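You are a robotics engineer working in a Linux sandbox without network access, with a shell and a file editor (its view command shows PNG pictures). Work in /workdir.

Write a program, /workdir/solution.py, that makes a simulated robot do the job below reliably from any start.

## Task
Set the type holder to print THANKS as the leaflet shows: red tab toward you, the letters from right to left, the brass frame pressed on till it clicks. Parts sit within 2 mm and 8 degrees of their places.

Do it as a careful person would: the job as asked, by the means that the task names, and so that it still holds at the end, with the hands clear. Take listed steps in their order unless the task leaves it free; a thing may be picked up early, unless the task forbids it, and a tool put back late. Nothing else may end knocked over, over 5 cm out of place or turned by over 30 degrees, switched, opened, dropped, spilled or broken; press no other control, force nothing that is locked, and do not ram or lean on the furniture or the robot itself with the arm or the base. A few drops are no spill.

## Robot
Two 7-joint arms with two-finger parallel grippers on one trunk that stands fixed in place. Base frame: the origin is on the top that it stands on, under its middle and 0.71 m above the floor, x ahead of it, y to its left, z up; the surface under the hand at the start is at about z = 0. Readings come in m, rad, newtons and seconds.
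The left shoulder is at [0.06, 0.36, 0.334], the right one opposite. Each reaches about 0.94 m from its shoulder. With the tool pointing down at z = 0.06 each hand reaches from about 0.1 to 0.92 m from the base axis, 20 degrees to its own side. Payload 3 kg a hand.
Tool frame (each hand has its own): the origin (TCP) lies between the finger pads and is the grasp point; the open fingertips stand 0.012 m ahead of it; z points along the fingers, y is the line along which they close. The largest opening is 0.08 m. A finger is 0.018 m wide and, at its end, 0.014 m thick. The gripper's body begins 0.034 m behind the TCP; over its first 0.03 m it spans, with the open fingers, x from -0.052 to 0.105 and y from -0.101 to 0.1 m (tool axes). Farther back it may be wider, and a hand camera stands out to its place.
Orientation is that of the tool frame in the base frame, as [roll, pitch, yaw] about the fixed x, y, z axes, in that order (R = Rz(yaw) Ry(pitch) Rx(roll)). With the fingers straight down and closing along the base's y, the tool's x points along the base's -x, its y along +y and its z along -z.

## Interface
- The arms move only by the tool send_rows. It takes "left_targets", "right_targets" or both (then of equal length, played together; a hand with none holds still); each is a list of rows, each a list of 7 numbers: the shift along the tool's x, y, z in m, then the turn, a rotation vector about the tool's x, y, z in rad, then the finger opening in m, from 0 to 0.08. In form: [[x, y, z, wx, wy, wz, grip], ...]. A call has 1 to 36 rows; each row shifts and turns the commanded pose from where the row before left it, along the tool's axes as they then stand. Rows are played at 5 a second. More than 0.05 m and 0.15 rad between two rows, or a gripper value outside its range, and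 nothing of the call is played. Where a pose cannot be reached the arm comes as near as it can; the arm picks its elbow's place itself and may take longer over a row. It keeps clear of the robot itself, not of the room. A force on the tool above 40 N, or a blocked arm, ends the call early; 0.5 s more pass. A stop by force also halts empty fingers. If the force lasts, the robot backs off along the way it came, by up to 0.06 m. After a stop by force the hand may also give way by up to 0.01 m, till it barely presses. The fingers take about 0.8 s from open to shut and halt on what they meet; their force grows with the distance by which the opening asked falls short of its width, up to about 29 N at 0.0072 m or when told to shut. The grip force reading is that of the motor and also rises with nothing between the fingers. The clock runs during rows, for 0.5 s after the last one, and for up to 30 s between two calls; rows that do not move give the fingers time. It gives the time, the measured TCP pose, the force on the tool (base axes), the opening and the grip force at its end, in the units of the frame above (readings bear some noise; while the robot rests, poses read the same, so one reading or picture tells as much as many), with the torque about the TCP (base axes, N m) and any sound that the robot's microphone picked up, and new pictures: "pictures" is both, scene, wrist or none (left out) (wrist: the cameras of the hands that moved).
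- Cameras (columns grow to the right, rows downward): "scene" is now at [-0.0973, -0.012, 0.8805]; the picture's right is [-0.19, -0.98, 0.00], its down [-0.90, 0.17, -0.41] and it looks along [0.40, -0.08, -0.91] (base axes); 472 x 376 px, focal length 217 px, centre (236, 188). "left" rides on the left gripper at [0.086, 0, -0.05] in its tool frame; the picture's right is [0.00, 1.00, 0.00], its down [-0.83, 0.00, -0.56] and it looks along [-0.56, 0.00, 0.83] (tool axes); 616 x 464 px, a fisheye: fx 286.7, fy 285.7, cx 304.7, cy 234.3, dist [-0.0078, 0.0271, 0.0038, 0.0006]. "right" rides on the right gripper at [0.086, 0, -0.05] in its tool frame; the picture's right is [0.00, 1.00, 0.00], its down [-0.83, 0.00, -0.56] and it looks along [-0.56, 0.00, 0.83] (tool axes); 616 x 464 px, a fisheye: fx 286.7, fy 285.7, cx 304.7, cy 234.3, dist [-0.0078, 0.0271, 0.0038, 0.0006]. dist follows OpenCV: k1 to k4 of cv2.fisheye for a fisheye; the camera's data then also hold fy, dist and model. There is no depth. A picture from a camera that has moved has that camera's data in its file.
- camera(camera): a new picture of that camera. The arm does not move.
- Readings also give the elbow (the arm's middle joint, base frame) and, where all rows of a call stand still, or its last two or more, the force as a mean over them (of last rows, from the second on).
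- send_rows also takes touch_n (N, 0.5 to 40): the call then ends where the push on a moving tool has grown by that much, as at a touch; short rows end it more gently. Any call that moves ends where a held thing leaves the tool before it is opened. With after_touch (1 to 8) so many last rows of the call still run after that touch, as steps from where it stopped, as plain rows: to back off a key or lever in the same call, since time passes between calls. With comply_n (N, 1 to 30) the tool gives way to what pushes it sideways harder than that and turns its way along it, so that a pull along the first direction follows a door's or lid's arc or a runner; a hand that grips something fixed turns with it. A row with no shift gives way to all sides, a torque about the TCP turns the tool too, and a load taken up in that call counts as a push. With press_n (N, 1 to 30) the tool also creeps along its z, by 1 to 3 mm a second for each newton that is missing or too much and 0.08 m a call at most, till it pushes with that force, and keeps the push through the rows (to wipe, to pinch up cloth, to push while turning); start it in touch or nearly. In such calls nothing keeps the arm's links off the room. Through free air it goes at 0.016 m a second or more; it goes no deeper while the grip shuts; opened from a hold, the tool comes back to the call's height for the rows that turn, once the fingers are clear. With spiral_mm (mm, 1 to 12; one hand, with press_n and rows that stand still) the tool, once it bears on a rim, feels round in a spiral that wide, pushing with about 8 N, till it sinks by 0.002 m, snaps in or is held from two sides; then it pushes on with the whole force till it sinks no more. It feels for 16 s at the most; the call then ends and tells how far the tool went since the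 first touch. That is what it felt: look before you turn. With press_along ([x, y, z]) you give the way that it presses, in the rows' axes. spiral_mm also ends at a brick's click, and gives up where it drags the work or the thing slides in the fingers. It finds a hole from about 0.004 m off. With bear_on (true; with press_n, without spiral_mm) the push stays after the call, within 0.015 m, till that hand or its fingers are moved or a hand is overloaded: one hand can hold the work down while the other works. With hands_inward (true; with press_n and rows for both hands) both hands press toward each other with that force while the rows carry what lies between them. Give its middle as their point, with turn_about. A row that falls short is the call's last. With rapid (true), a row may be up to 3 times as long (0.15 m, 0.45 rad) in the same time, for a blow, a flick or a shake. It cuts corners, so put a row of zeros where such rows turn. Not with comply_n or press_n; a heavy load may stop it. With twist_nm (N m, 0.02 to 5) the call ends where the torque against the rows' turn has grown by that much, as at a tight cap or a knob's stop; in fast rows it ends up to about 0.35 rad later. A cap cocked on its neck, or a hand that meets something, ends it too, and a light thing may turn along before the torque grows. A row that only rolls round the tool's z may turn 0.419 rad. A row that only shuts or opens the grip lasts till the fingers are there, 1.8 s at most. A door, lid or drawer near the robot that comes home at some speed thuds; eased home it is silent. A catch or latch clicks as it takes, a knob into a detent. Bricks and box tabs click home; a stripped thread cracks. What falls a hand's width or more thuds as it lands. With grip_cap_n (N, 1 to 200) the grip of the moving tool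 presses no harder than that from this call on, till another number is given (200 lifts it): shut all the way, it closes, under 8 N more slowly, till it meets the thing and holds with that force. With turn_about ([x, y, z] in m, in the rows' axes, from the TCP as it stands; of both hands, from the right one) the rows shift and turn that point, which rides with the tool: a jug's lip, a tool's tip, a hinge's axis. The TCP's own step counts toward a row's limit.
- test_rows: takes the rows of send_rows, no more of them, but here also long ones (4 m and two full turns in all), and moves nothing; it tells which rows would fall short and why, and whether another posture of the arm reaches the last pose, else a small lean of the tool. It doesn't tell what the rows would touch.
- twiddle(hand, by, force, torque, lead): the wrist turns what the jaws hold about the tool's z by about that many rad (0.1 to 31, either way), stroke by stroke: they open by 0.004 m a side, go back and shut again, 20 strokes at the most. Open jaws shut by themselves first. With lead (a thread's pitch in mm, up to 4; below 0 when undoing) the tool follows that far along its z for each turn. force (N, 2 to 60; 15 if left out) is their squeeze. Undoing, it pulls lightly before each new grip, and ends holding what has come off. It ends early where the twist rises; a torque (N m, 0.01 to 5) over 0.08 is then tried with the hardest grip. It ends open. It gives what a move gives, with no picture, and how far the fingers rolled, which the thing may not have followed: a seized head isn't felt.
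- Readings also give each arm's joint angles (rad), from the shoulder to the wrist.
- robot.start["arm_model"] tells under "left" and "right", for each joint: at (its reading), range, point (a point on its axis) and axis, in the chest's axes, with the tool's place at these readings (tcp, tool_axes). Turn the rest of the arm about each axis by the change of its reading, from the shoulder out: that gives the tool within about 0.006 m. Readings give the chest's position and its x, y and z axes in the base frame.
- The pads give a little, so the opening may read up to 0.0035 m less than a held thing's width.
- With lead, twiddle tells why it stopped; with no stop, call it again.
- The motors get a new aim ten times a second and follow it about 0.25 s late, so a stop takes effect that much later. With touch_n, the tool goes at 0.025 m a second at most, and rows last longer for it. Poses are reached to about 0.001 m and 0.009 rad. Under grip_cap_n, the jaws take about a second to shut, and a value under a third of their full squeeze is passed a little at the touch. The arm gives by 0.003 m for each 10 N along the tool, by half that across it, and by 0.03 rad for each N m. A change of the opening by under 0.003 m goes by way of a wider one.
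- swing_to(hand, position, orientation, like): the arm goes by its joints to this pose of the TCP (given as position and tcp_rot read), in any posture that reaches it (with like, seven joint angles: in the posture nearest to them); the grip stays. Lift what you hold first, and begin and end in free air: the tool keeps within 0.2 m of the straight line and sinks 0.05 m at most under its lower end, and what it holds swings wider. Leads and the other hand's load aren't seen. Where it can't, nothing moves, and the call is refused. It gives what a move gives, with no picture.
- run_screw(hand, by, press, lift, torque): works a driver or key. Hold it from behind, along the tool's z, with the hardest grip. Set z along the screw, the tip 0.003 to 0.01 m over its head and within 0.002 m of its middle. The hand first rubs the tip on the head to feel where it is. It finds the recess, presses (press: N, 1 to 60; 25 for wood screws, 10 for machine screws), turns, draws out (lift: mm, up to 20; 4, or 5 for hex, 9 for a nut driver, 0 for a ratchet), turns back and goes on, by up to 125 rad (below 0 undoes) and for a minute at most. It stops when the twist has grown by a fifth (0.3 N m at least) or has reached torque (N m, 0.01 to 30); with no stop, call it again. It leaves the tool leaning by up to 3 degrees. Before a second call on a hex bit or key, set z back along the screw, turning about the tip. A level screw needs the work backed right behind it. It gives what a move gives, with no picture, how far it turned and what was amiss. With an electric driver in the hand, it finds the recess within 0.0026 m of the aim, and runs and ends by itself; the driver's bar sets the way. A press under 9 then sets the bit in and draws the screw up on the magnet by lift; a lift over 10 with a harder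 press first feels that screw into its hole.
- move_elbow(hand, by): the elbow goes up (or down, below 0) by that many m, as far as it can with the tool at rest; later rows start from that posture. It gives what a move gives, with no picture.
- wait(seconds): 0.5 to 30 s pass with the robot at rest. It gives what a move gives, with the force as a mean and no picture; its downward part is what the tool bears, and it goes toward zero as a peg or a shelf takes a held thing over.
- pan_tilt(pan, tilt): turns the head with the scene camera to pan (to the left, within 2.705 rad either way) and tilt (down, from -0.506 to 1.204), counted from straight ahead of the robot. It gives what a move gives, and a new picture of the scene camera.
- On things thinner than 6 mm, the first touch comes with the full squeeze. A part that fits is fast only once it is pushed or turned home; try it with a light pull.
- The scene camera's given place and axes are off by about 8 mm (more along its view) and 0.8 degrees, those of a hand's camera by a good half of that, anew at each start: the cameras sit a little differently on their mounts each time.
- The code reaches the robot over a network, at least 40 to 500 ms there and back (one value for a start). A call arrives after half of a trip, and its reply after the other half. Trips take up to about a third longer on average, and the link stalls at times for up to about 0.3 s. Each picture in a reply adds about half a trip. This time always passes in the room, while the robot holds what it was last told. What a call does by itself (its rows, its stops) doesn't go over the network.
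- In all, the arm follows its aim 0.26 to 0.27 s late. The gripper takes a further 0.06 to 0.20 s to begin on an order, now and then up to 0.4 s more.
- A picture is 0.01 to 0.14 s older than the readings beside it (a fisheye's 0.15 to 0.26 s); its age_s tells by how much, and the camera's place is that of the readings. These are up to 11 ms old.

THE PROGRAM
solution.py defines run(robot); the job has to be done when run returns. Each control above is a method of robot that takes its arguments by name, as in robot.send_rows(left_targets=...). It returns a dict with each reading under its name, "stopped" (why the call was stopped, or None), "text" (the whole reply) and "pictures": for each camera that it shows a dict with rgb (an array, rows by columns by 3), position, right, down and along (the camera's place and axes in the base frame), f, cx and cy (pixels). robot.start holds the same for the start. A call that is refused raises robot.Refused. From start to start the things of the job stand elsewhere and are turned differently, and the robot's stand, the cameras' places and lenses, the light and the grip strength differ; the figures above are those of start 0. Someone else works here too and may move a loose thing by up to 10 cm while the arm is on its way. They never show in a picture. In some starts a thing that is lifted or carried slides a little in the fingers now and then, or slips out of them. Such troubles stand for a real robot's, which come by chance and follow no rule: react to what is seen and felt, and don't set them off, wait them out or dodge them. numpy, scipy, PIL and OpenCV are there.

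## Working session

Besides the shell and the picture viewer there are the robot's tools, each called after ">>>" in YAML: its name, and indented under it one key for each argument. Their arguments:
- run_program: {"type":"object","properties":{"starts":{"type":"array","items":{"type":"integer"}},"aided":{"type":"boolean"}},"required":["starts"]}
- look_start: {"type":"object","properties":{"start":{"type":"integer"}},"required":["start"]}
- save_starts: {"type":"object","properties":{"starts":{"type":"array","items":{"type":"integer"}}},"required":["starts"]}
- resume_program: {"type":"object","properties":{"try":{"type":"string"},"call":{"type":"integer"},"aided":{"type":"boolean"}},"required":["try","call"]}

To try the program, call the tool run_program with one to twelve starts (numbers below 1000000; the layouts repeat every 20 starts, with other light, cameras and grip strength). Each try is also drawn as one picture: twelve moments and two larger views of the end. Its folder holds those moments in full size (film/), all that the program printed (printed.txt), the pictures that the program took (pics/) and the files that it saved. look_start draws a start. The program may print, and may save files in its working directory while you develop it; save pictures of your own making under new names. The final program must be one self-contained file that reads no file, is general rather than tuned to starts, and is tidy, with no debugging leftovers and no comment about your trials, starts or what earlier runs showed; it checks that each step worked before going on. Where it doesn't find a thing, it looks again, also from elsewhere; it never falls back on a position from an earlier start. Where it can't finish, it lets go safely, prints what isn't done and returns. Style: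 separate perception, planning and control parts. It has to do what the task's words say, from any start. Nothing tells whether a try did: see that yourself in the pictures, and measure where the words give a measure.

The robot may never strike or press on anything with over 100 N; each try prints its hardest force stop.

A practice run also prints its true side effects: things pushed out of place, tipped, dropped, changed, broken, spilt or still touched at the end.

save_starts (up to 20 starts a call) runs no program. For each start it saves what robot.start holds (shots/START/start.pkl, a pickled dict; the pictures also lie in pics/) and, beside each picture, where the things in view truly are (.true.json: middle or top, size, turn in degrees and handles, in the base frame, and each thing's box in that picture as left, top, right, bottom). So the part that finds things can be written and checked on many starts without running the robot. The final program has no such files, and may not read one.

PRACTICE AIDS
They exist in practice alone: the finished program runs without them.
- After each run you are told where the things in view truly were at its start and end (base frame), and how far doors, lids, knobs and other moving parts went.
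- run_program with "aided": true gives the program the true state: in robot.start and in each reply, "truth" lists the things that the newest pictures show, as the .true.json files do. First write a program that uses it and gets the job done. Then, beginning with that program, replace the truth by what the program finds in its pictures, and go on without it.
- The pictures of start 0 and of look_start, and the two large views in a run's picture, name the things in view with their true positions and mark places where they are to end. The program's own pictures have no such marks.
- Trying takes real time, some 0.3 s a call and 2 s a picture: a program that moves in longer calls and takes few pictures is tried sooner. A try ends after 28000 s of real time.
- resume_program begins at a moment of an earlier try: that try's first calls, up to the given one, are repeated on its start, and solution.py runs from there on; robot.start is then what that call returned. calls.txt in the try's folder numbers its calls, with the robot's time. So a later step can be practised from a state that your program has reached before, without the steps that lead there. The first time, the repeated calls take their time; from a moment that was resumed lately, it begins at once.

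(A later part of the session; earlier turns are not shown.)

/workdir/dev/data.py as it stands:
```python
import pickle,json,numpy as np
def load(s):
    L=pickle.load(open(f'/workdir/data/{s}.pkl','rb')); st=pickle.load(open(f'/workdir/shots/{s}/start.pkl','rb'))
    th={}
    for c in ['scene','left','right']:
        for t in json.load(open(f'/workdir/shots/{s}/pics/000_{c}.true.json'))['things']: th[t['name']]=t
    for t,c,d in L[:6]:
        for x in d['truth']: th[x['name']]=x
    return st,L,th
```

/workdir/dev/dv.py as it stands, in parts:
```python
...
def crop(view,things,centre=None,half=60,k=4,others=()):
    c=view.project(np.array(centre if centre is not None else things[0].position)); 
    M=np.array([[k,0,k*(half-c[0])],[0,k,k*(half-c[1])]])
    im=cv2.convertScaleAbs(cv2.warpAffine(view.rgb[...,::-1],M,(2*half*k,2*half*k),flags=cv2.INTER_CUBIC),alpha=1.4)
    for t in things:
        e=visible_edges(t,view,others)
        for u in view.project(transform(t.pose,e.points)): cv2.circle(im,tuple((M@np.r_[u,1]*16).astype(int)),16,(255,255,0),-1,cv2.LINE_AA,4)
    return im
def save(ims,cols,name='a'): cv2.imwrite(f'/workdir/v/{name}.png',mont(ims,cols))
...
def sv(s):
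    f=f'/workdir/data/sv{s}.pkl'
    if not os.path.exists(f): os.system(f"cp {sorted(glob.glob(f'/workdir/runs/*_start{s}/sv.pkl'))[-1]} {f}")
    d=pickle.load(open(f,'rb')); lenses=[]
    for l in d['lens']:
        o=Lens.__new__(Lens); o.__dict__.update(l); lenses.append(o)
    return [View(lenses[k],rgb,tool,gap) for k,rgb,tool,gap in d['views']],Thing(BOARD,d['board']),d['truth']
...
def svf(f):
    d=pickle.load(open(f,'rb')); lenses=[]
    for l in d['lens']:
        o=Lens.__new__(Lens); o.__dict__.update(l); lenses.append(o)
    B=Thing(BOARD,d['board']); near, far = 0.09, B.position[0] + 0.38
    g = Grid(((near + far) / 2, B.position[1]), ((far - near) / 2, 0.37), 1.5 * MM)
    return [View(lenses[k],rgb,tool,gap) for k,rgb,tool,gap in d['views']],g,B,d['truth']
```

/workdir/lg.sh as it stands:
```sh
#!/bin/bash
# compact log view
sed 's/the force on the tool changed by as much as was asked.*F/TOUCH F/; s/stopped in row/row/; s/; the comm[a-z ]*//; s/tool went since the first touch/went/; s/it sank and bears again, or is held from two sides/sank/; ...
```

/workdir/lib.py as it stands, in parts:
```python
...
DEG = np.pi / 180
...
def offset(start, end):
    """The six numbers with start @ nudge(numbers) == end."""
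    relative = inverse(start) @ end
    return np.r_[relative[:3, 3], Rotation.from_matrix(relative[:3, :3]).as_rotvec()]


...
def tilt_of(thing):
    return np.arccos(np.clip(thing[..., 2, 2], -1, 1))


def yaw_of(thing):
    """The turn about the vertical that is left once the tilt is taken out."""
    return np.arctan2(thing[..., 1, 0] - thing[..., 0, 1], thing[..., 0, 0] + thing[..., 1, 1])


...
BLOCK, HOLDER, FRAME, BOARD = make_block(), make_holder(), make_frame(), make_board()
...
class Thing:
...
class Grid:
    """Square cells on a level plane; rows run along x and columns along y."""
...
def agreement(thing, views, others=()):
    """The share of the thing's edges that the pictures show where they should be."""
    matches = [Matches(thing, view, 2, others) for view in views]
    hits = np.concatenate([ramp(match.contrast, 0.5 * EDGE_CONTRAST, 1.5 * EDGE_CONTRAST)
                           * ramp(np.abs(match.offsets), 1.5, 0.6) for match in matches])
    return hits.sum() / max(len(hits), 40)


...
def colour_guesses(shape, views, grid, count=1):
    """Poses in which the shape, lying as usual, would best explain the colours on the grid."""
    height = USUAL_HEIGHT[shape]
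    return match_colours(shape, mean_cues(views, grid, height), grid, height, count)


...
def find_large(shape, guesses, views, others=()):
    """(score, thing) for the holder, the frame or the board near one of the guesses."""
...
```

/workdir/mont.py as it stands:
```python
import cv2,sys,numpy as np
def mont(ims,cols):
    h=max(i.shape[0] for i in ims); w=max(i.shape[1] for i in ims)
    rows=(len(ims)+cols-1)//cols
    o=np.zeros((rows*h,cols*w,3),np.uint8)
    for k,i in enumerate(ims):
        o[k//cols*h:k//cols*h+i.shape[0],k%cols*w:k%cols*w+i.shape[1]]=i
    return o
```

```bash
cd /workdir; cat src/c_views.py src/d_fitting.py; ./lg.sh 040_start80 200 | grep -E "again|held" | head -60
```

```text
# =============================================================================
# Perception: pictures
# =============================================================================
def ramp(values, zero, one):
    return np.clip((values - zero) / (one - zero), 0, 1)


def sample(image, pixels, how=cv2.INTER_LINEAR):
    """The image's values at an array of pixels of any shape; zero outside of it."""
    flat = np.asarray(pixels, np.float32).reshape(-1, 2)
    rows = np.pad(flat, ((0, 256 - len(flat) % 256), (0, 0))).reshape(-1, 256, 2)
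    values = cv2.remap(image, rows, None, how).reshape(-1, *image.shape[2:])
    return values[:len(flat)].reshape(pixels.shape[:-1] + image.shape[2:])


def camera_pose(picture):
    left, _, right = np.linalg.svd(np.c_[picture["right"], picture["down"], picture["along"]])
    return pose(picture["position"], left @ right)


RED, WOOD, BRASS, DARK = range(4)


def colour_cues(rgb):
    """How red, wooden, brassy and dark grey each pixel is against the table's grey."""
    logs = np.log(cv2.GaussianBlur(rgb.astype(np.float32), (0, 0), 0.6) + 4)
    tones = np.dstack([logs[..., 0] - logs[..., 1], logs[..., 1] - logs[..., 2], logs[..., 1]])
    bright = tones[::4, ::4].reshape(-1, 3)
    bright = bright[bright[:, 2] > np.percentile(bright[:, 2], 35)]
    grey = np.array([0.0, 0.02, 0.0])
    for radius in (0.2, 0.14, 0.08):
        near = np.hypot(*(bright - grey)[:, :2].T) < radius
        grey = np.median(bright[near], 0) if near.any() else grey
    red, yellow, light = np.moveaxis(tones - grey.astype(np.float32), 2, 0)
    brass = ramp(yellow, 0.45, 0.62) * ramp(red, 0.55, 0.42)
    return np.dstack([
        ramp(red - 0.7 * np.maximum(yellow, 0), 0.1, 0.7),
        ramp(red, 0.04, 0.15) * ramp(yellow, 0.08, 0.22) * ramp(red, 0.55, 0.4) * (1 - brass),
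        brass,
        ramp(light, -0.2, -0.5) * ramp(np.hypot(red, yellow), 0.25, 0.12)])


class Lens:
    """A hand's fisheye camera; mount is its pose in the tool's frame."""

    def __init__(self, picture, tool):
        self.focal = np.array([picture["f"], picture["fy"]])
        self.centre = np.array([picture["cx"], picture["cy"]])
        self.distortion = np.array(picture["dist"], float)
        self.size = picture["rgb"].shape[1::-1]
        self.given_mount = self.mount = inverse(tool) @ camera_pose(picture)
        self.calibrated = False

    def project(self, points):
        radius = np.hypot(points[..., 0], points[..., 1]) + 1e-12
        angle = np.arctan2(radius, points[..., 2])
        bent = angle * np.polyval([*self.distortion[::-1], 1], angle ** 2)
        return points[..., :2] * (bent / radius)[..., None] * self.focal + self.centre

    def derivative(self, points):
        """How each point's pixel moves with the point: n x 3 x 2."""
        step = 0.01 * MM
        moved = self.project(points[:, None] + step * np.eye(3))
        return (moved - self.project(points)[:, None]) / step

    def open_part(self, gap):
        """The pixels that show the room and not the gripper or the lens's rim."""
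        coarse = 4
        columns, rows = (np.arange(0, length, coarse) + (coarse - 1) / 2 for length in self.size)
        bent = (np.dstack(np.meshgrid(columns, rows)) - self.centre) / self.focal
        angles = np.linspace(0, np.pi / 2, 90)
        table = angles * np.polyval([*self.distortion[::-1], 1], angles ** 2)
        angle = np.interp(np.linalg.norm(bent, axis=2), table, angles)
        rays = np.dstack([unit(bent) * np.sin(angle)[..., None], np.cos(angle)]).reshape(-1, 3)
        padding = (1.5 if self.calibrated else 4) * MM * np.array([[-1], [1]])
        solids = np.vstack([finger_solids(gap), HAND_SOLIDS[:2]]) + padding
        hidden = hidden_by(solids, transform(self.mount, rays), self.mount[:3, 3])
        shown = ~hidden.reshape(angle.shape) & (angle < 63 * DEG)
        shown = cv2.resize(shown.astype(np.float32), self.size, interpolation=cv2.INTER_NEAREST)
        return cv2.erode(shown, np.ones((7, 7)), borderValue=0)


class View:
    """A picture from a hand's camera, with the tool's pose as it was taken."""

    def __init__(self, lens, rgb, tool, gap):
        self.lens, self.tool, self.gap = lens, tool, gap
        self.rgb = rgb.astype(np.float32)
        self.cues = colour_cues(rgb)
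        self.update()

    def update(self):
        """To be called when the lens's mount has been corrected."""
        self.shown = self.lens.open_part(self.gap)

    @property
    def camera(self):
        return self.tool @ self.lens.mount

    @property
    def eye(self):
        return self.camera[:3, 3]

    def project(self, points):
        return self.lens.project(transform(inverse(self.camera), points))

    def sees(self, points, others=()):
        seen = sample(self.shown, self.project(points)) > 0.5
        for other in others:
            seen &= ~other.hides(points, self.eye)
        return seen

    def pixels_of(self, grid, height):
        """The pixel of each cell of a level grid."""
        return grid.refine(self.project(grid.knots(height)))


class Grid:
    """Square cells on a level plane; rows run along x and columns along y."""

    KNOT = 7

    def __init__(self, middle, half_size, cell):
        self.cell = cell
        self.shape = tuple(2 * np.round(np.broadcast_to(half_size, 2) / cell).astype(int) + 1)
        self.origin = np.array(middle[:2]) - (np.array(self.shape) - 1) / 2 * cell

    def index(self, points):
        return np.round((points[..., :2] - self.origin) / self.cell).astype(int)

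    def place(self, index, height=0.0):
        level = self.origin + np.asarray(index) * self.cell
        return np.concatenate([level, np.zeros_like(level[..., :1]) + height], -1)

    def cells(self, height=0.0):
        return self.place(np.moveaxis(np.indices(self.shape), 0, -1), height)

    def highest(self, points):
        """The height of the highest of the points in each cell."""
        heights, index = np.zeros(self.shape, np.float32), self.index(points)
        inside = self.holds(index)
        np.maximum.at(heights, tuple(index[inside].T), points[inside, 2])
        return heights

    def read(self, layer, points):
        index = np.clip(self.index(points), 0, np.array(self.shape) - 1)
        return layer[index[..., 0], index[..., 1]]

    def grown(self, layer, radius):
        size = 2 * int(round(radius / self.cell)) + 1
        shape = cv2.MORPH_RECT if size <= 3 else cv2.MORPH_ELLIPSE
        return cv2.dilate(layer, cv2.getStructuringElement(shape, (size, size)))

    def holds(self, index):
        return ((index >= 0) & (index < self.shape)).all(-1)

    def knots(self, height):
        counts = np.array(self.shape) // self.KNOT + 2
        return self.place(np.moveaxis(np.indices(counts), 0, -1) * self.KNOT, height)

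    def refine(self, at_knots):
        """Values at the knots, interpolated for every cell."""
        fine = cv2.resize(at_knots.astype(np.float32), None, fx=self.KNOT, fy=self.KNOT)
        skip = self.KNOT // 2
        return np.ascontiguousarray(fine[skip:skip + self.shape[0], skip:skip + self.shape[1]])


def mean_cues(views, grid, height):
    """The colour cues on a level plane, as a mean over the views that show it."""
    total, count = 0, 0
    for view in views:
        pixels = view.pixels_of(grid, height)
        shown = sample(view.shown, pixels)[..., None]
        total, count = total + shown * sample(view.cues, pixels), count + shown
    return total / np.maximum(count, 1)


# =============================================================================
# Perception: fitting a model's edges to pictures
# =============================================================================
EDGE_CONTRAST = 0.035
PIXEL_NOISE = 1.5


def spread(level, height, tilt, yaw):
    """How far off a pose may be, in mm and degrees along the base's axes."""
    return np.r_[np.array([level, level, height]) * MM, np.array([tilt, tilt, yaw]) * DEG]


LOOSE, RESTING = spread(10, 10, 20, 20), spread(10, 0.1, 0.05, 10)


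def moved(thing_pose, step):
    """The pose shifted along and turned about the base's axes, about its own origin."""
    return placed(turn(*step[3:]) @ thing_pose, thing_pose[:3, 3] + step[:3])


def visible_edges(thing, view, others=()):
    """The edges that the view shows, in the thing's own frame."""
    edges = thing.shape.edges
    edges = edges[~thing.hides(transform(thing.pose, edges.points), view.eye)]
    eye = transform(inverse(thing.pose), view.eye)
    if thing.shape is BLOCK and thing.letter and unit(eye - LETTER_LEVEL * UP)[2] > 0.45:
        # The outline of a raised letter is its foot on the near side, its top on the far.
        raised = LETTER_EDGES[thing.letter]
        lift = -MM * np.tanh(8 * raised.outward @ unit(eye))
        edges += Edges(raised.points + lift[:, None] * UP, raised.along, raised.outward)
    return edges[view.sees(transform(thing.pose, edges.points), others)]


def edge_offsets(view, pixels, normals, reach, darker):
    """How far along its normal the picture's edge lies from each pixel, and its contrast."""
    steps = np.arange(-reach - 1, reach + 1.01, 0.5)
    line = pixels[:, None] + steps[:, None] * normals[:, None]
    aside = 1.2 * (normals[:, ::-1] * (1, -1))[:, None]
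    profile = sum(sample(view.rgb, line + k * aside, cv2.INTER_CUBIC) for k in (-1, 0, 1)) / 3
    change = profile[:, 2:] - profile[:, :-2]
    strength = np.linalg.norm(change, axis=2) * ~(darker[:, None] & (change.sum(2) > 0))
    steps, rows = steps[1:-1], np.arange(len(pixels))
    peaks = (strength[:, 1:-1] >= strength[:, :-2]) & (strength[:, 1:-1] >= strength[:, 2:])
    favoured = strength[:, 1:-1] * peaks * np.exp(-(steps[1:-1] / reach) ** 2)
    best = favoured.argmax(1) + 1
    before, peak, after = (strength[rows, best + k] for k in (-1, 0, 1))
    fraction = 0.5 * (before - after) / np.minimum(before - 2 * peak + after, -1e-6)
    brightness = np.linalg.norm(profile[rows, best + 1], axis=1) + 40
    return steps[best] + 0.5 * np.clip(fraction, -0.5, 0.5), peak * favoured.any(1) / brightness


class Matches:
    """Where a view shows the edges of a thing, searched near where they should be."""

    def __init__(self, thing, view, reach, others=()):
        edges = visible_edges(thing, view, others)
        seen_from = inverse(view.camera) @ thing.pose
        points = transform(seen_from, edges.points)
        rates = view.lens.derivative(points)
        along, outward = (np.einsum("ni,nij->nj", way @ seen_from[:3, :3].T, rates)
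                          for way in (edges.along, edges.outward * (1, 1, 0)))
        normals = unit(along[:, ::-1] * (1, -1))
        self.normals = np.where((normals * outward).sum(1, keepdims=True) < 0, -normals, normals)
        self.view, self.points = view, edges.points
        self.offsets = self.contrast = np.zeros(len(points))
        pixels = view.lens.project(points)
        pocket_rim = (np.abs(edges.points[:, :2]) < (75 * MM, 20 * MM)).all(1)
        darker = pocket_rim & (thing.shape is HOLDER)
        for other in others if darker.any() else ():
            darker &= other.gap_to(transform(thing.pose, edges.points)) > 2 * MM
        if len(points):
            self.offsets, self.contrast = edge_offsets(view, pixels, self.normals, reach, darker)
        self.targets = pixels + self.offsets[:, None] * self.normals

    def equations(self, thing_pose, tolerance):
        """Weighted misses in pixels, and their rates with the thing's and the camera's pose."""
        camera = self.view.camera
        world = transform(thing_pose, self.points)
        local = transform(inverse(camera), world)
        misses = ((self.targets - self.view.lens.project(local)) * self.normals).sum(1)
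        rate = np.einsum("nij,nj->ni", self.view.lens.derivative(local), self.normals)
        world_rate = rate @ camera[:3, :3].T
        rates = np.c_[world_rate, np.cross(world - thing_pose[:3, 3], world_rate),
                      -rate, -np.cross(local, rate)]
        trust = ramp(self.contrast, 0.5 * EDGE_CONTRAST, 3 * EDGE_CONTRAST)
        weights = np.sqrt(trust / (1 + (misses / tolerance) ** 2)) / PIXEL_NOISE
        return misses * weights, rates * weights[:, None]


def solve(thing_pose, matches, tolerance, anchor, prior, lens=None):
    """The pose that best meets the matches; with a lens, its mount is corrected too."""
    for _ in range(3):
        misses, rates = zip(*(match.equations(thing_pose, tolerance) for match in matches))
        misses, rates = np.concatenate(misses), np.vstack(rates)
        back = np.r_[anchor[:3, 3] - thing_pose[:3, 3],
                     Rotation.from_matrix(anchor[:3, :3] @ thing_pose[:3, :3].T).as_rotvec()]
        holds = prior if prior.ndim == 2 else np.diag(1 / prior)
        if lens:
            back = np.r_[back, offset(lens.mount, lens.given_mount)]
            holds = block_diag(holds, np.diag(1 / spread(5, 6, 0.7, 0.7)))
        step = np.linalg.lstsq(np.vstack([rates[:, :len(back)], holds]),
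                               np.r_[misses, holds @ back], rcond=None)[0]
        thing_pose = moved(thing_pose, step[:6])
        if lens:
            lens.mount = lens.mount @ nudge(step[6:])
    return thing_pose


def fit(thing, views, prior=LOOSE, others=(), reaches=(4, 3, 2, 2), anchor=None):
    """The thing, moved till its edges lie on those in the pictures."""
    anchor = thing.pose if anchor is None else anchor
    for reach in reaches:
        matches = [Matches(thing, view, reach, others) for view in views]
        thing = thing.at(solve(thing.pose, matches, reach / 4, anchor, prior))
    return thing


def agreement(thing, views, others=()):
    """The share of the thing's edges that the pictures show where they should be."""
    matches = [Matches(thing, view, 2, others) for view in views]
    hits = np.concatenate([ramp(match.contrast, 0.5 * EDGE_CONTRAST, 1.5 * EDGE_CONTRAST)
                           * ramp(np.abs(match.offsets), 1.5, 0.6) for match in matches])
    return hits.sum() / max(len(hits), 40)


[60 129s]   v1 again block 0.68 [-0.8,-1.3,0] [0,0,-0.3] truth letter t [1.6,-1.6,0] tilt 0
[65 137s]   >> row 13 (left hand): the held thing left the toolF [[-0.3,0.4,0.3]]
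[65 137s] TROUBLE the left hand did not get there (row 13 (left hand): the held thing left the tool)
[101 228s]   v2 again block 0.72 [0.2,-1.0,0] [0,0,-0.5] truth letter t [0,-1.9,0.1] tilt 0
[109 239s] TROUBLE the block is not held as it should be
[144 331s]   v3 again block 0.75 [0.3,-2.3,0] [0,0,-0.7] truth letter t [-1.4,-1.5,0] tilt 0
[153 342s] TROUBLE the block is not held as it should be
[189 431s]   v4 again block 0.92 [-0.2,-0.2,0] [0,0,-0.7] truth letter t [0,0.2,2.1] tilt 0
[199 442s] TROUBLE the block is not held as it should be
[232 525s]   v5 again block 0.51 [0,-0.1,-1.1] [0.3,0.2,0.1] truth letter k [-0.2,0.9,2.5] tilt 90
[237 539s]   v6 again block 0.70 [0,0.3,1.6] [0.3,0.6,0.7] truth letter t [-0.4,1.7,1.7] tilt 90
[244 553s]   v7 again block 0.87 [0,0.3,-1.2] [0.2,-0.4,0] truth letter t [0,0.4,1.7] tilt 90
[256 570s]   v8 again block 0.75 [1.6,1.0,0] [0,0,1.7] truth letter t [0.7,-0.7,0] tilt 0
[264 587s]   v9 again block 0.82 [-0.2,-2.0,0] [0,0,-1.0] truth letter t [0.6,-2.7,0] tilt 0
[271 597s]   v10 held 0.81 [-2.8,0.2,1.1] [0,1.6,0] gap 19.3 truth letter t [-4.3,-1.2,-1.3] tilt 2
[271 597s]   v11 again holder FAILED truth type hol [5.2,-0.4,0.2] tilt 0
[310 691s]   v12 again block 0.64 [2.6,-0.1,0] [0,0,-0.5] truth letter t [2.5,-0.1,0.1] tilt 0
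[318 702s]   v13 held 0.77 [-0.6,0.2,-1.5] [0,2.2,0] gap 19.4 truth letter t [1.0,-1.9,1.1] tilt 1
[318 702s]   v14 again holder 0.62 [-0.8,0.4,0.1] [0,0,0.2] truth type hol [5.6,0.1,1.8] tilt 0
[328 724s]   v15 again holder 0.69 [-0.6,-0.8,0] [0,0,-0.6] truth type hol [4.8,0.6,1.9] tilt 0
[333 728s]   v16 again block 0.66 [2.7,-0.6,0] [0,0,-1.4] truth letter h [-1.9,-2.1,0] tilt 0
[339 737s]   v17 held 0.52 [0.9,0,-2.5] [0,3.5,0] gap 19.3 truth letter h [0.1,-1.0,2.2] tilt 1
[339 737s]   v18 again holder 0.63 [-0.1,0,0] [0,0,0] truth type hol [4.8,0.7,1.9] tilt 0
[346 753s]   v19 again holder 0.72 [-1.1,1.4,0] [0,0,0.7] truth type hol [5.1,1.9,2.0] tilt 0
[351 757s]   v20 again block 0.72 [2.2,-0.1,0] [0,0,-1.2] truth letter a [0.2,-2.4,0.1] tilt 0
[358 767s]   v21 held 0.95 [3.1,0.1,-1.4] [0,-2.0,0] gap 19.2 truth letter a [0.3,0.3,3.7] tilt 3
[358 767s]   v22 again holder 0.66 [1.4,-0.2,0] [0,0,-0.1] truth type hol [5.0,0.5,2.0] tilt 0
[368 780s]   v23 again holder 0.79 [0.1,0.2,0] [0,0,0] truth type hol [5.2,0.4,2.0] tilt 0
[373 784s]   v24 again block 0.77 [-2.1,0,0] [0,0,-0.4] truth letter n [0.5,-2.1,0.1] tilt 0
[382 795s]   v25 held 0.60 [0.4,0.2,-1.8] [0,6.3,0] gap 19.3 truth letter n [0.6,0,1.5] tilt 1
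[382 795s]   v26 again holder 0.81 [-0.3,0.1,0] [0,0,-0.1] truth type hol [5.2,0.7,2.1] tilt 0
[392 810s]   v27 again holder 0.82 [-0.3,0,0] [0,0,-0.1] truth type hol [5.2,0.9,2.1] tilt 0
[398 827s]   v28 again block 0.48 [0,-0.1,-0.4] [0.7,-1.0,0.2] truth letter k [-0.2,-0.1,3.0] tilt 90
[405 843s]   v29 again block 0.90 [0,-0.1,1.6] [0,0,-0.1] truth letter k [-0.3,-1.7,3.0] tilt 90
[419 862s]   v30 again block 0.72 [-2.1,2.4,0] [0,0,-0.6] truth letter k [-1.5,-0.9,0.1] tilt 0
[422 870s]   v31 again block 0.77 [-2.1,-0.7,0] [0,0,-0.7] truth letter k [0.6,-0.3,0.1] tilt 0
[429 883s]   v32 again block 0.88 [-1.2,-0.1,0] [0,0,-0.2] truth letter k [-0.7,-0.4,0.1] tilt 0
[437 895s]   v33 held 0.95 [0.2,0,4.0] [0,-0.7,0] gap 19.3 truth letter k [0,0.3,-0.3] tilt 1
[437 895s]   v34 again holder 0.64 [-0.1,-0.3,0] [0,0,0] truth type hol [4.9,1.0,2.1] tilt 0
[447 911s]   v35 again holder 0.59 [-0.1,0.4,0] [0,0,0.3] truth type hol [5.3,1.1,2.0] tilt 0
[452 915s]   v36 again block 0.90 [-0.4,-0.2,0] [0,0,-2.1] truth letter s [-0.2,0.3,0.1] tilt 0
[458 925s]   v37 held 0.95 [0.2,0,-0.3] [0,-0.3,0] gap 19.4 truth letter s [0,-0.2,0.7] tilt 1
[458 925s]   v38 again holder 0.64 [1.2,-0.2,0] [0,0,0] truth type hol [5.2,-0.1,2.0] tilt 0
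[468 942s]   v39 again holder 0.60 [-0.1,0.4,0] [0,0,-0.3] truth type hol [5.5,0,2.0] tilt 0
[476 959s]   v40 again frame 0.61 [1.6,-1.6,0] [0,0,-0.1] truth brass fr [0.6,1.2,-0.4] tilt 0
[483 967s]   v41 held 0.74 [-0.1,0.3,-2.2] [0,0.8,0.2] gap 54.0 truth brass fr [-0.2,1.4,2.7] tilt 0
[483 967s]   v42 again holder 0.87 [-1.1,1.0,0] [0,0,0] truth type hol [6.5,1.2,2.0] tilt 0
[492 980s]   v43 again frame 0.65 [-0.1,1.0,0] [0,0,0] truth brass fr [0.5,1.0,1.5] tilt 0
```

```bash
cd /workdir; cat dev/dv.py; cat src/e_search.py | sed -n 1,175p
```

```text
import sys; sys.path[:0]=['/workdir','/workdir/dev']
from lib import *
import lib, pickle, time
from data import load
from mont import mont
np.set_printoptions(precision=3,suppress=True,linewidth=200)
def toolof(d,h): return pose(d[h+'_position'],Rotation.from_euler('xyz',d[h+'_tcp_rot']).as_matrix())
def views_of(L):
    t,h,d=L[0]; lens=Lens(d['pictures'][h],toolof(d,h))
    V=[View(lens,d['pictures'][h]['rgb'],toolof(d,h),d[h+'_finger_gap']) for t,h,d in L]
    for v,l in zip(V,L): v.tag=l[0]
    return lens,V
def crop(view,things,centre=None,half=60,k=4,others=()):
    c=view.project(np.array(centre if centre is not None else things[0].position)); 
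    M=np.array([[k,0,k*(half-c[0])],[0,k,k*(half-c[1])]])
    im=cv2.convertScaleAbs(cv2.warpAffine(view.rgb[...,::-1],M,(2*half*k,2*half*k),flags=cv2.INTER_CUBIC),alpha=1.4)
    for t in things:
        e=visible_edges(t,view,others)
        for u in view.project(transform(t.pose,e.points)): cv2.circle(im,tuple((M@np.r_[u,1]*16).astype(int)),16,(255,255,0),-1,cv2.LINE_AA,4)
    return im
def save(ims,cols,name='a'): cv2.imwrite(f'/workdir/v/{name}.png',mont(ims,cols))
def calibrated(s):
    st,L,th=load(s); lens,V=views_of(L); lens.mount,H,F,B=pickle.load(open(f'/workdir/data/cal{s}.pkl','rb')); lens.calibrated=True
    [v.update() for v in V]
    return V,th,Thing(HOLDER,H),Thing(FRAME,F),Thing(BOARD,B)
def hcol(h):
    u=np.interp(h,[0,.012,.04,.08,.2],[0,70,170,220,255]).astype('u1'); im=cv2.applyColorMap(u,cv2.COLORMAP_TURBO); im[h<-.005]=0; return im
def ortho(V,g,z):
    S=[sample(v.rgb,v.pixels_of(g,z)) for v in V]; W=[sample(v.shown,v.pixels_of(g,z))[...,None] for v in V]
    return cv2.convertScaleAbs((sum(s*w for s,w in zip(S,W))/(sum(W)+1e-3))[...,::-1],alpha=1.3)
import glob,os
def sv(s):
    f=f'/workdir/data/sv{s}.pkl'
    if not os.path.exists(f): os.system(f"cp {sorted(glob.glob(f'/workdir/runs/*_start{s}/sv.pkl'))[-1]} {f}")
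    d=pickle.load(open(f,'rb')); lenses=[]
    for l in d['lens']:
        o=Lens.__new__(Lens); o.__dict__.update(l); lenses.append(o)
    return [View(lenses[k],rgb,tool,gap) for k,rgb,tool,gap in d['views']],Thing(BOARD,d['board']),d['truth']
def pack(sc): return dict(grid=sc.grid,clutter=sc.clutter,board=sc.board.pose,holder=sc.holder.pose,frame=sc.frame.pose,blocks=[(b.pose,b.letter) for b in sc.blocks],filled=sc.filled)
def unpack(d): return Scene(d['grid'],d['clutter'],Thing(BOARD,d['board']),Thing(HOLDER,d['holder']),Thing(FRAME,d['frame']),[Thing(BLOCK,p,l) for p,l in d['blocks']],set(d['filled']))
def scene_of(s): return unpack(pickle.load(open(f'/workdir/data/scene{s}.pkl','rb')))
def draw_scene(sc,k=1.0):
    h=np.maximum(sc.clutter,sc.grid.highest(np.vstack([t.skin for t in sc.things()]))); h=np.where(h>0,h,-1)
    return cv2.resize(hcol(h)[::-1,::-1],None,fx=k,fy=k,interpolation=0)
SH={s.name:s for s in (BLOCK,HOLDER,FRAME,BOARD)}
def ut(t): return Thing(SH[t[0]],t[1],t[2])
def uv(v):
    o=Lens.__new__(Lens); o.__dict__.update(v[3]); return View(o,v[0],v[1],v[2])
def rec(run,n):
    d=pickle.load(open(glob.glob(f'/workdir/runs/{run}/v{n:03d}_*.pkl')[0],'rb')); d['view']=uv(d['view']); d['thing']=ut(d['thing']); d['others']=[ut(o) for o in d.get('others',[])]; return d
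def svf(f):
    d=pickle.load(open(f,'rb')); lenses=[]
    for l in d['lens']:
        o=Lens.__new__(Lens); o.__dict__.update(l); lenses.append(o)
    B=Thing(BOARD,d['board']); near, far = 0.09, B.position[0] + 0.38
    g = Grid(((near + far) / 2, B.position[1]), ((far - near) / 2, 0.37), 1.5 * MM)
    return [View(lenses[k],rgb,tool,gap) for k,rgb,tool,gap in d['views']],g,B,d['truth']
# =============================================================================
# Perception: searching for things
# =============================================================================
# Level regions (x, y in mm) of each large thing: the cue that they should show, its weight,
# the outer box and the inner box that is left out.
COLOUR_PATTERNS = {
    "holder": [(DARK, 1.0, (156, 44), (140, 24)), (DARK, -0.6, (190, 78), (170, 58)),
               (RED, 0.7, (28, (-35, -25)), None)],
    "frame": [(BRASS, 1.0, (164, 52), (140, 23)), (BRASS, -0.5, (130, 14), None),
              (BRASS, -1.0, (196, 84), (176, 64))],
    "board": [(WOOD, 1.0, (256, 286), (200, 230)), (WOOD, -1.0, (300, 330), (266, 296))],
}


def match_colours(shape, cues, grid, height, count=1):
    """The level poses at which the cues look most like the shape."""
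    reach = np.linalg.norm(shape.corners[:, :2], axis=1).max() + 30 * MM
    cells = Grid((0, 0), reach, grid.cell).cells()

    def inside(points, sizes):
        solid = box(*sizes, 1)
        return ((points >= solid[0]) & (points <= solid[1])).all(-1)

    best, best_yaw = np.full(grid.shape, -np.inf), np.zeros(grid.shape)
    for yaw in np.arange(0, 360 if shape is HOLDER else 180, 4) * DEG:
        points, kernels = transform(turn(z=-yaw), cells), {}
        for cue, weight, outer, inner in COLOUR_PATTERNS[shape.name]:
            region = inside(points, outer) & ~(inside(points, inner) if inner else np.False_)
            kernels[cue] = kernels.get(cue, 0) + weight * region / region.sum()
        score = sum(cv2.filter2D(cues[..., cue], -1, kernel, borderType=cv2.BORDER_CONSTANT)
                    for cue, kernel in kernels.items())
        best_yaw, best = np.where(score > best, yaw, best_yaw), np.maximum(score, best)
    peaks = np.argwhere((best == ndimage.maximum_filter(best, int(0.08 / grid.cell))) & (best > 0.3))
    peaks = sorted(map(tuple, peaks), key=lambda peak: -best[peak])[:count]
    return [pose(grid.place(peak, height)) @ turn(z=best_yaw[peak]) for peak in peaks]


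def edge_field(image):
    """Each cell's edge as a complex number: strength up to 1, and twice its direction."""
    image = cv2.GaussianBlur(image, (0, 0), 0.7)
    change = (cv2.Sobel(image, -1, 1, 0) * 1j + cv2.Sobel(image, -1, 0, 1)) / 8
    squared = (change ** 2).sum(2) / (np.linalg.norm(image, axis=2) + 40) ** 2
    return -squared / (np.abs(squared) + EDGE_CONTRAST ** 2)


class Patch:
    """What a view shows round a point, laid on the level plane through that point."""

    def __init__(self, view, centre, radius, span, cell):
        self.eye, self.centre = view.eye, centre
        self.lean = (centre - self.eye)[:2] / (self.eye[2] - centre[2])
        self.steps = int(np.ceil(span / cell))
        self.grid = Grid(centre, radius * (1 + np.abs(self.lean)) + span + 4 * cell, cell)
        pixels = view.pixels_of(self.grid, centre[2])
        shown, cues = sample(view.shown, pixels), sample(view.cues, pixels)
        edges = edge_field(sample(view.rgb, pixels, cv2.INTER_CUBIC))
        layers = np.stack([edges, cues[..., WOOD] + cues[..., BRASS] - 1, cues[..., RED]]) * shown
        self.windows = sliding_window_view(layers.astype(np.complex64),
                                           (2 * self.steps + 1,) * 2, axis=(1, 2))

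    def lay(self, points):
        rays = points - self.eye
        return (self.eye + rays * (self.centre[2] - self.eye[2]) / rays[:, 2:])[:, :2]

    def gather(self, layer, points, weights):
        index = np.clip(self.grid.index(self.lay(points)) - self.steps,
                        0, np.array(self.windows.shape[1:3]) - 1)
        return np.tensordot(weights.astype(np.complex64), self.windows[layer, index[:, 0], index[:, 1]], 1).real

    def scores(self, thing):
        """How well the thing meets the patch, for each level shift."""
        edges = thing.shape.edges
        points = transform(thing.pose, edges.points)
        seen = ~thing.hides(points, self.eye)
        points, along = points[seen], edges.along[seen] @ thing.pose[:3, :3].T
        run = (self.lay(points + MM * along) - self.lay(points)) @ (1, 1j)
        score = self.gather(0, points, np.conj(run ** 2) / (np.abs(run) + 1e-9)) / np.abs(run).sum()
        if thing.shape is BLOCK:
            for layer, weight, spots in ((1, 0.6, WOOD_SPOTS), (2, 0.5, LETTER_SPOTS)):
                points = transform(thing.pose, spots)
                points = points[~thing.hides(points, self.eye)]
                score += self.gather(layer, points, np.full(len(points), weight / len(spots)))
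        return score


def sweep(shape, turns, centre, views, span, lifts=(0,), cell=1.25 * MM):
    """The best place near centre for each of the turns: (score, thing), best first."""
    radius = np.linalg.norm(shape.corners, axis=1).max()
    slack = np.abs(lifts).max()
    patches = [Patch(view, centre, radius, span + slack, cell) for view in views]
    steps = int(span / cell)
    starts = [[np.clip(np.round(lift * patch.lean / cell).astype(int) + patch.steps - steps,
                       0, 2 * (patch.steps - steps)) for patch in patches] for lift in lifts]
    results = []
    for turned in turns:
        thing = Thing(shape, placed(turned, centre))
        maps = [patch.scores(thing) for patch in patches]
        total = np.array([sum(scores[i:i + 2 * steps + 1, j:j + 2 * steps + 1]
                              for scores, (i, j) in zip(maps, row)) for row in starts])
        total[np.add(lifts, thing.bottom) < -3 * MM] = -np.inf
        level, i, j = np.unravel_index(total.argmax(), total.shape)
        step = shift((i - steps) * cell, (j - steps) * cell, lifts[level])
        results.append((total[level, i, j] / len(views), thing.at(step @ thing.pose)))
    return sorted(results, key=lambda result: -result[0])


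def snap(thing, views, span=12 * MM, yaws=(0,), lifts=(0,)):
    """The thing at the place nearby where its edges are met best."""
    turns = [turn(z=yaw * DEG) @ thing.pose for yaw in yaws]
    return thing.at(sweep(thing.shape, turns, thing.position, views, span, lifts)[0][1].pose)


def showing(thing, views, share=0.6):
    points = transform(thing.pose, thing.shape.edges.points)
    return [view for view in views if view.sees(points).mean() > share]


def calibrate(lens, holder, views):
    """Correct the camera's mount from views of the holder; whether they all agree afterwards."""
    usable = showing(holder, views, 0.4)
    holder = snap(holder, usable, yaws=range(-4, 5, 2))
    guesses = [snap(holder, [view], 36 * MM, (-1.5, 0, 1.5)) for view in usable]
    anchor, prior = holder.pose, LOOSE
    for stage, reach in enumerate((3, 4, 3, 2, 2, 2, 2)):
        matches = [Matches(guess, view, reach) for guess, view in zip(guesses, usable)]
        holder = holder.at(solve(holder.pose, matches, reach / 4 if stage else 10, anchor, prior, lens))
        guesses = [holder] * len(usable)
        on_board = raised(holder.pose, USUAL_HEIGHT[HOLDER] - holder.position[2])
        if stage == 3 and distance(on_board, holder.pose) < 3 * MM and tilt_of(holder.pose) < DEG:
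            anchor, prior = on_board, spread(10, 0.05, 20, 20)
    scores = [agreement(holder, [view]) for view in usable]
    lens.calibrated = len(usable) >= 5 and min(scores) > 0.6 * max(scores) and max(scores) > 0.5
    if not lens.calibrated:
        lens.mount = lens.given_mount
    for view in views:
        view.update()
    return lens.calibrated


def colour_guesses(shape, views, grid, count=1):
    """Poses in which the shape, lying as usual, would best explain the colours on the grid."""
    height = USUAL_HEIGHT[shape]
    return match_colours(shape, mean_cues(views, grid, height), grid, height, count)


def leaning_guesses(brassy_points, views):
    """Poses for a frame that has fallen anyhow: along the points, and rolled about that line."""
    if len(brassy_points) < 200:
        return []
    points = brassy_points[np.linalg.norm(brassy_points - np.median(brassy_points, 0), axis=1) < 0.11]
    along = np.linalg.svd(points - points.mean(0), full_matrices=False)[2][0]
    across = unit(np.cross(UP, along))
    lengthwise = pose(points.mean(0), np.c_[along, across, np.cross(along, across)])
    turns = [lengthwise @ turn(0, pitch * DEG, yaw * DEG) @ turn(x=roll * DEG)
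             for pitch, yaw in itertools.product((-2.5, 0, 2.5), repeat=2) for roll in range(0, 360, 10)]
    usable = showing(Thing(FRAME, lengthwise), views, 0.3)
    found = sweep(FRAME, turns, points.mean(0), usable, 18 * MM, np.arange(-16, 17, 2) * MM, 2 * MM)
    return [thing.pose for _, thing in found[:4]]


def find_large(shape, guesses, views, others=()):
    """(score, thing) for the holder, the frame or the board near one of the guesses."""
    found = [(0, None)]
    for guess in guesses:
        usable = showing(Thing(shape, guess), views, 0.3)
        level = pose([*guess[:2, 3], USUAL_HEIGHT[shape]]) @ turn(z=yaw_of(guess))
        lies = [(1.0, level, RESTING, (0,)), (0.9, guess, LOOSE, np.arange(-15, 16, 3) * MM)]
        for likelihood, start, prior, lifts in lies[:1 + (shape is not BOARD)] if usable else ():
            near = snap(Thing(shape, start), usable, 8 * MM, range(-4, 5, 2), lifts)
            fitted = fit(near, usable, prior, others, (5, 5, 4, 3, 2, 2))
            floats = fitted.bottom > BOARD_HEIGHT + 3 * MM and shape is HOLDER
            found.append((likelihood * agreement(fitted, usable, others) * (not floats), fitted))
    return max(found, key=lambda pair: pair[0])
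```

```bash
cd /workdir/dev; export OMP_NUM_THREADS=1; cat > t29.py <<'E'
from dv import *
import sys
run=sys.argv[1]
V,g,B,tr=svf(f'/workdir/runs/{run}/sv.pkl')
print(tr['type holder'])
for l in dict.fromkeys(v.lens for v in V): print('mount-given',offset(l.given_mount,l.mount)*np.r_[[1e3]*3,[1/DEG]*3], l.focal,l.centre,l.distortion)
h=tr['type holder']; 
H=Thing(HOLDER,colour_guesses(HOLDER,V,Grid(B.position,.3,.003))[0])
s,H=find_large(HOLDER,[H.pose],V); print(s,H.position,yaw_of(H.pose)/DEG,tilt_of(H.pose)/DEG)
print([round(agreement(H,[v]),2) for v in V])
save([crop(v,[H],half=100,k=2) for v in V],4)
E
python t29.py 040_start80
```

```text
{'name': 'type holder', 'centre': [0.23, -0.052, 0.023], 'size': [0.16, 0.058, 0.022], 'yaw': -86.0, 'tilt': 0, 'foot_top_z': [0.012, 0.034]}
mount-given [ 1.348 -4.459 -5.031 -0.079 -0.047  0.02 ] [286.7 285.7] [304.7 234.3] [-0.008  0.027  0.004  0.001]
mount-given [ 1.379  0.974 -2.321 -0.07  -0.101  0.335] [286.7 285.7] [304.7 234.3] [-0.008  0.027  0.004  0.001]
0.816524628202171 [ 0.235 -0.053  0.036] -86.07105629804218 0.5598551150130787
[np.float64(1.0), np.float64(0.83), np.float64(0.11), np.float64(0.94), np.float64(0.95), np.float64(0.89), np.float64(0.97), np.float64(0.78), np.float64(0.98), np.float64(0.93), np.float64(0.39), np.float64(0.94), np.float64(0.94), np.float64(0.8), np.float64(0.95), np.float64(0.8)]
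```

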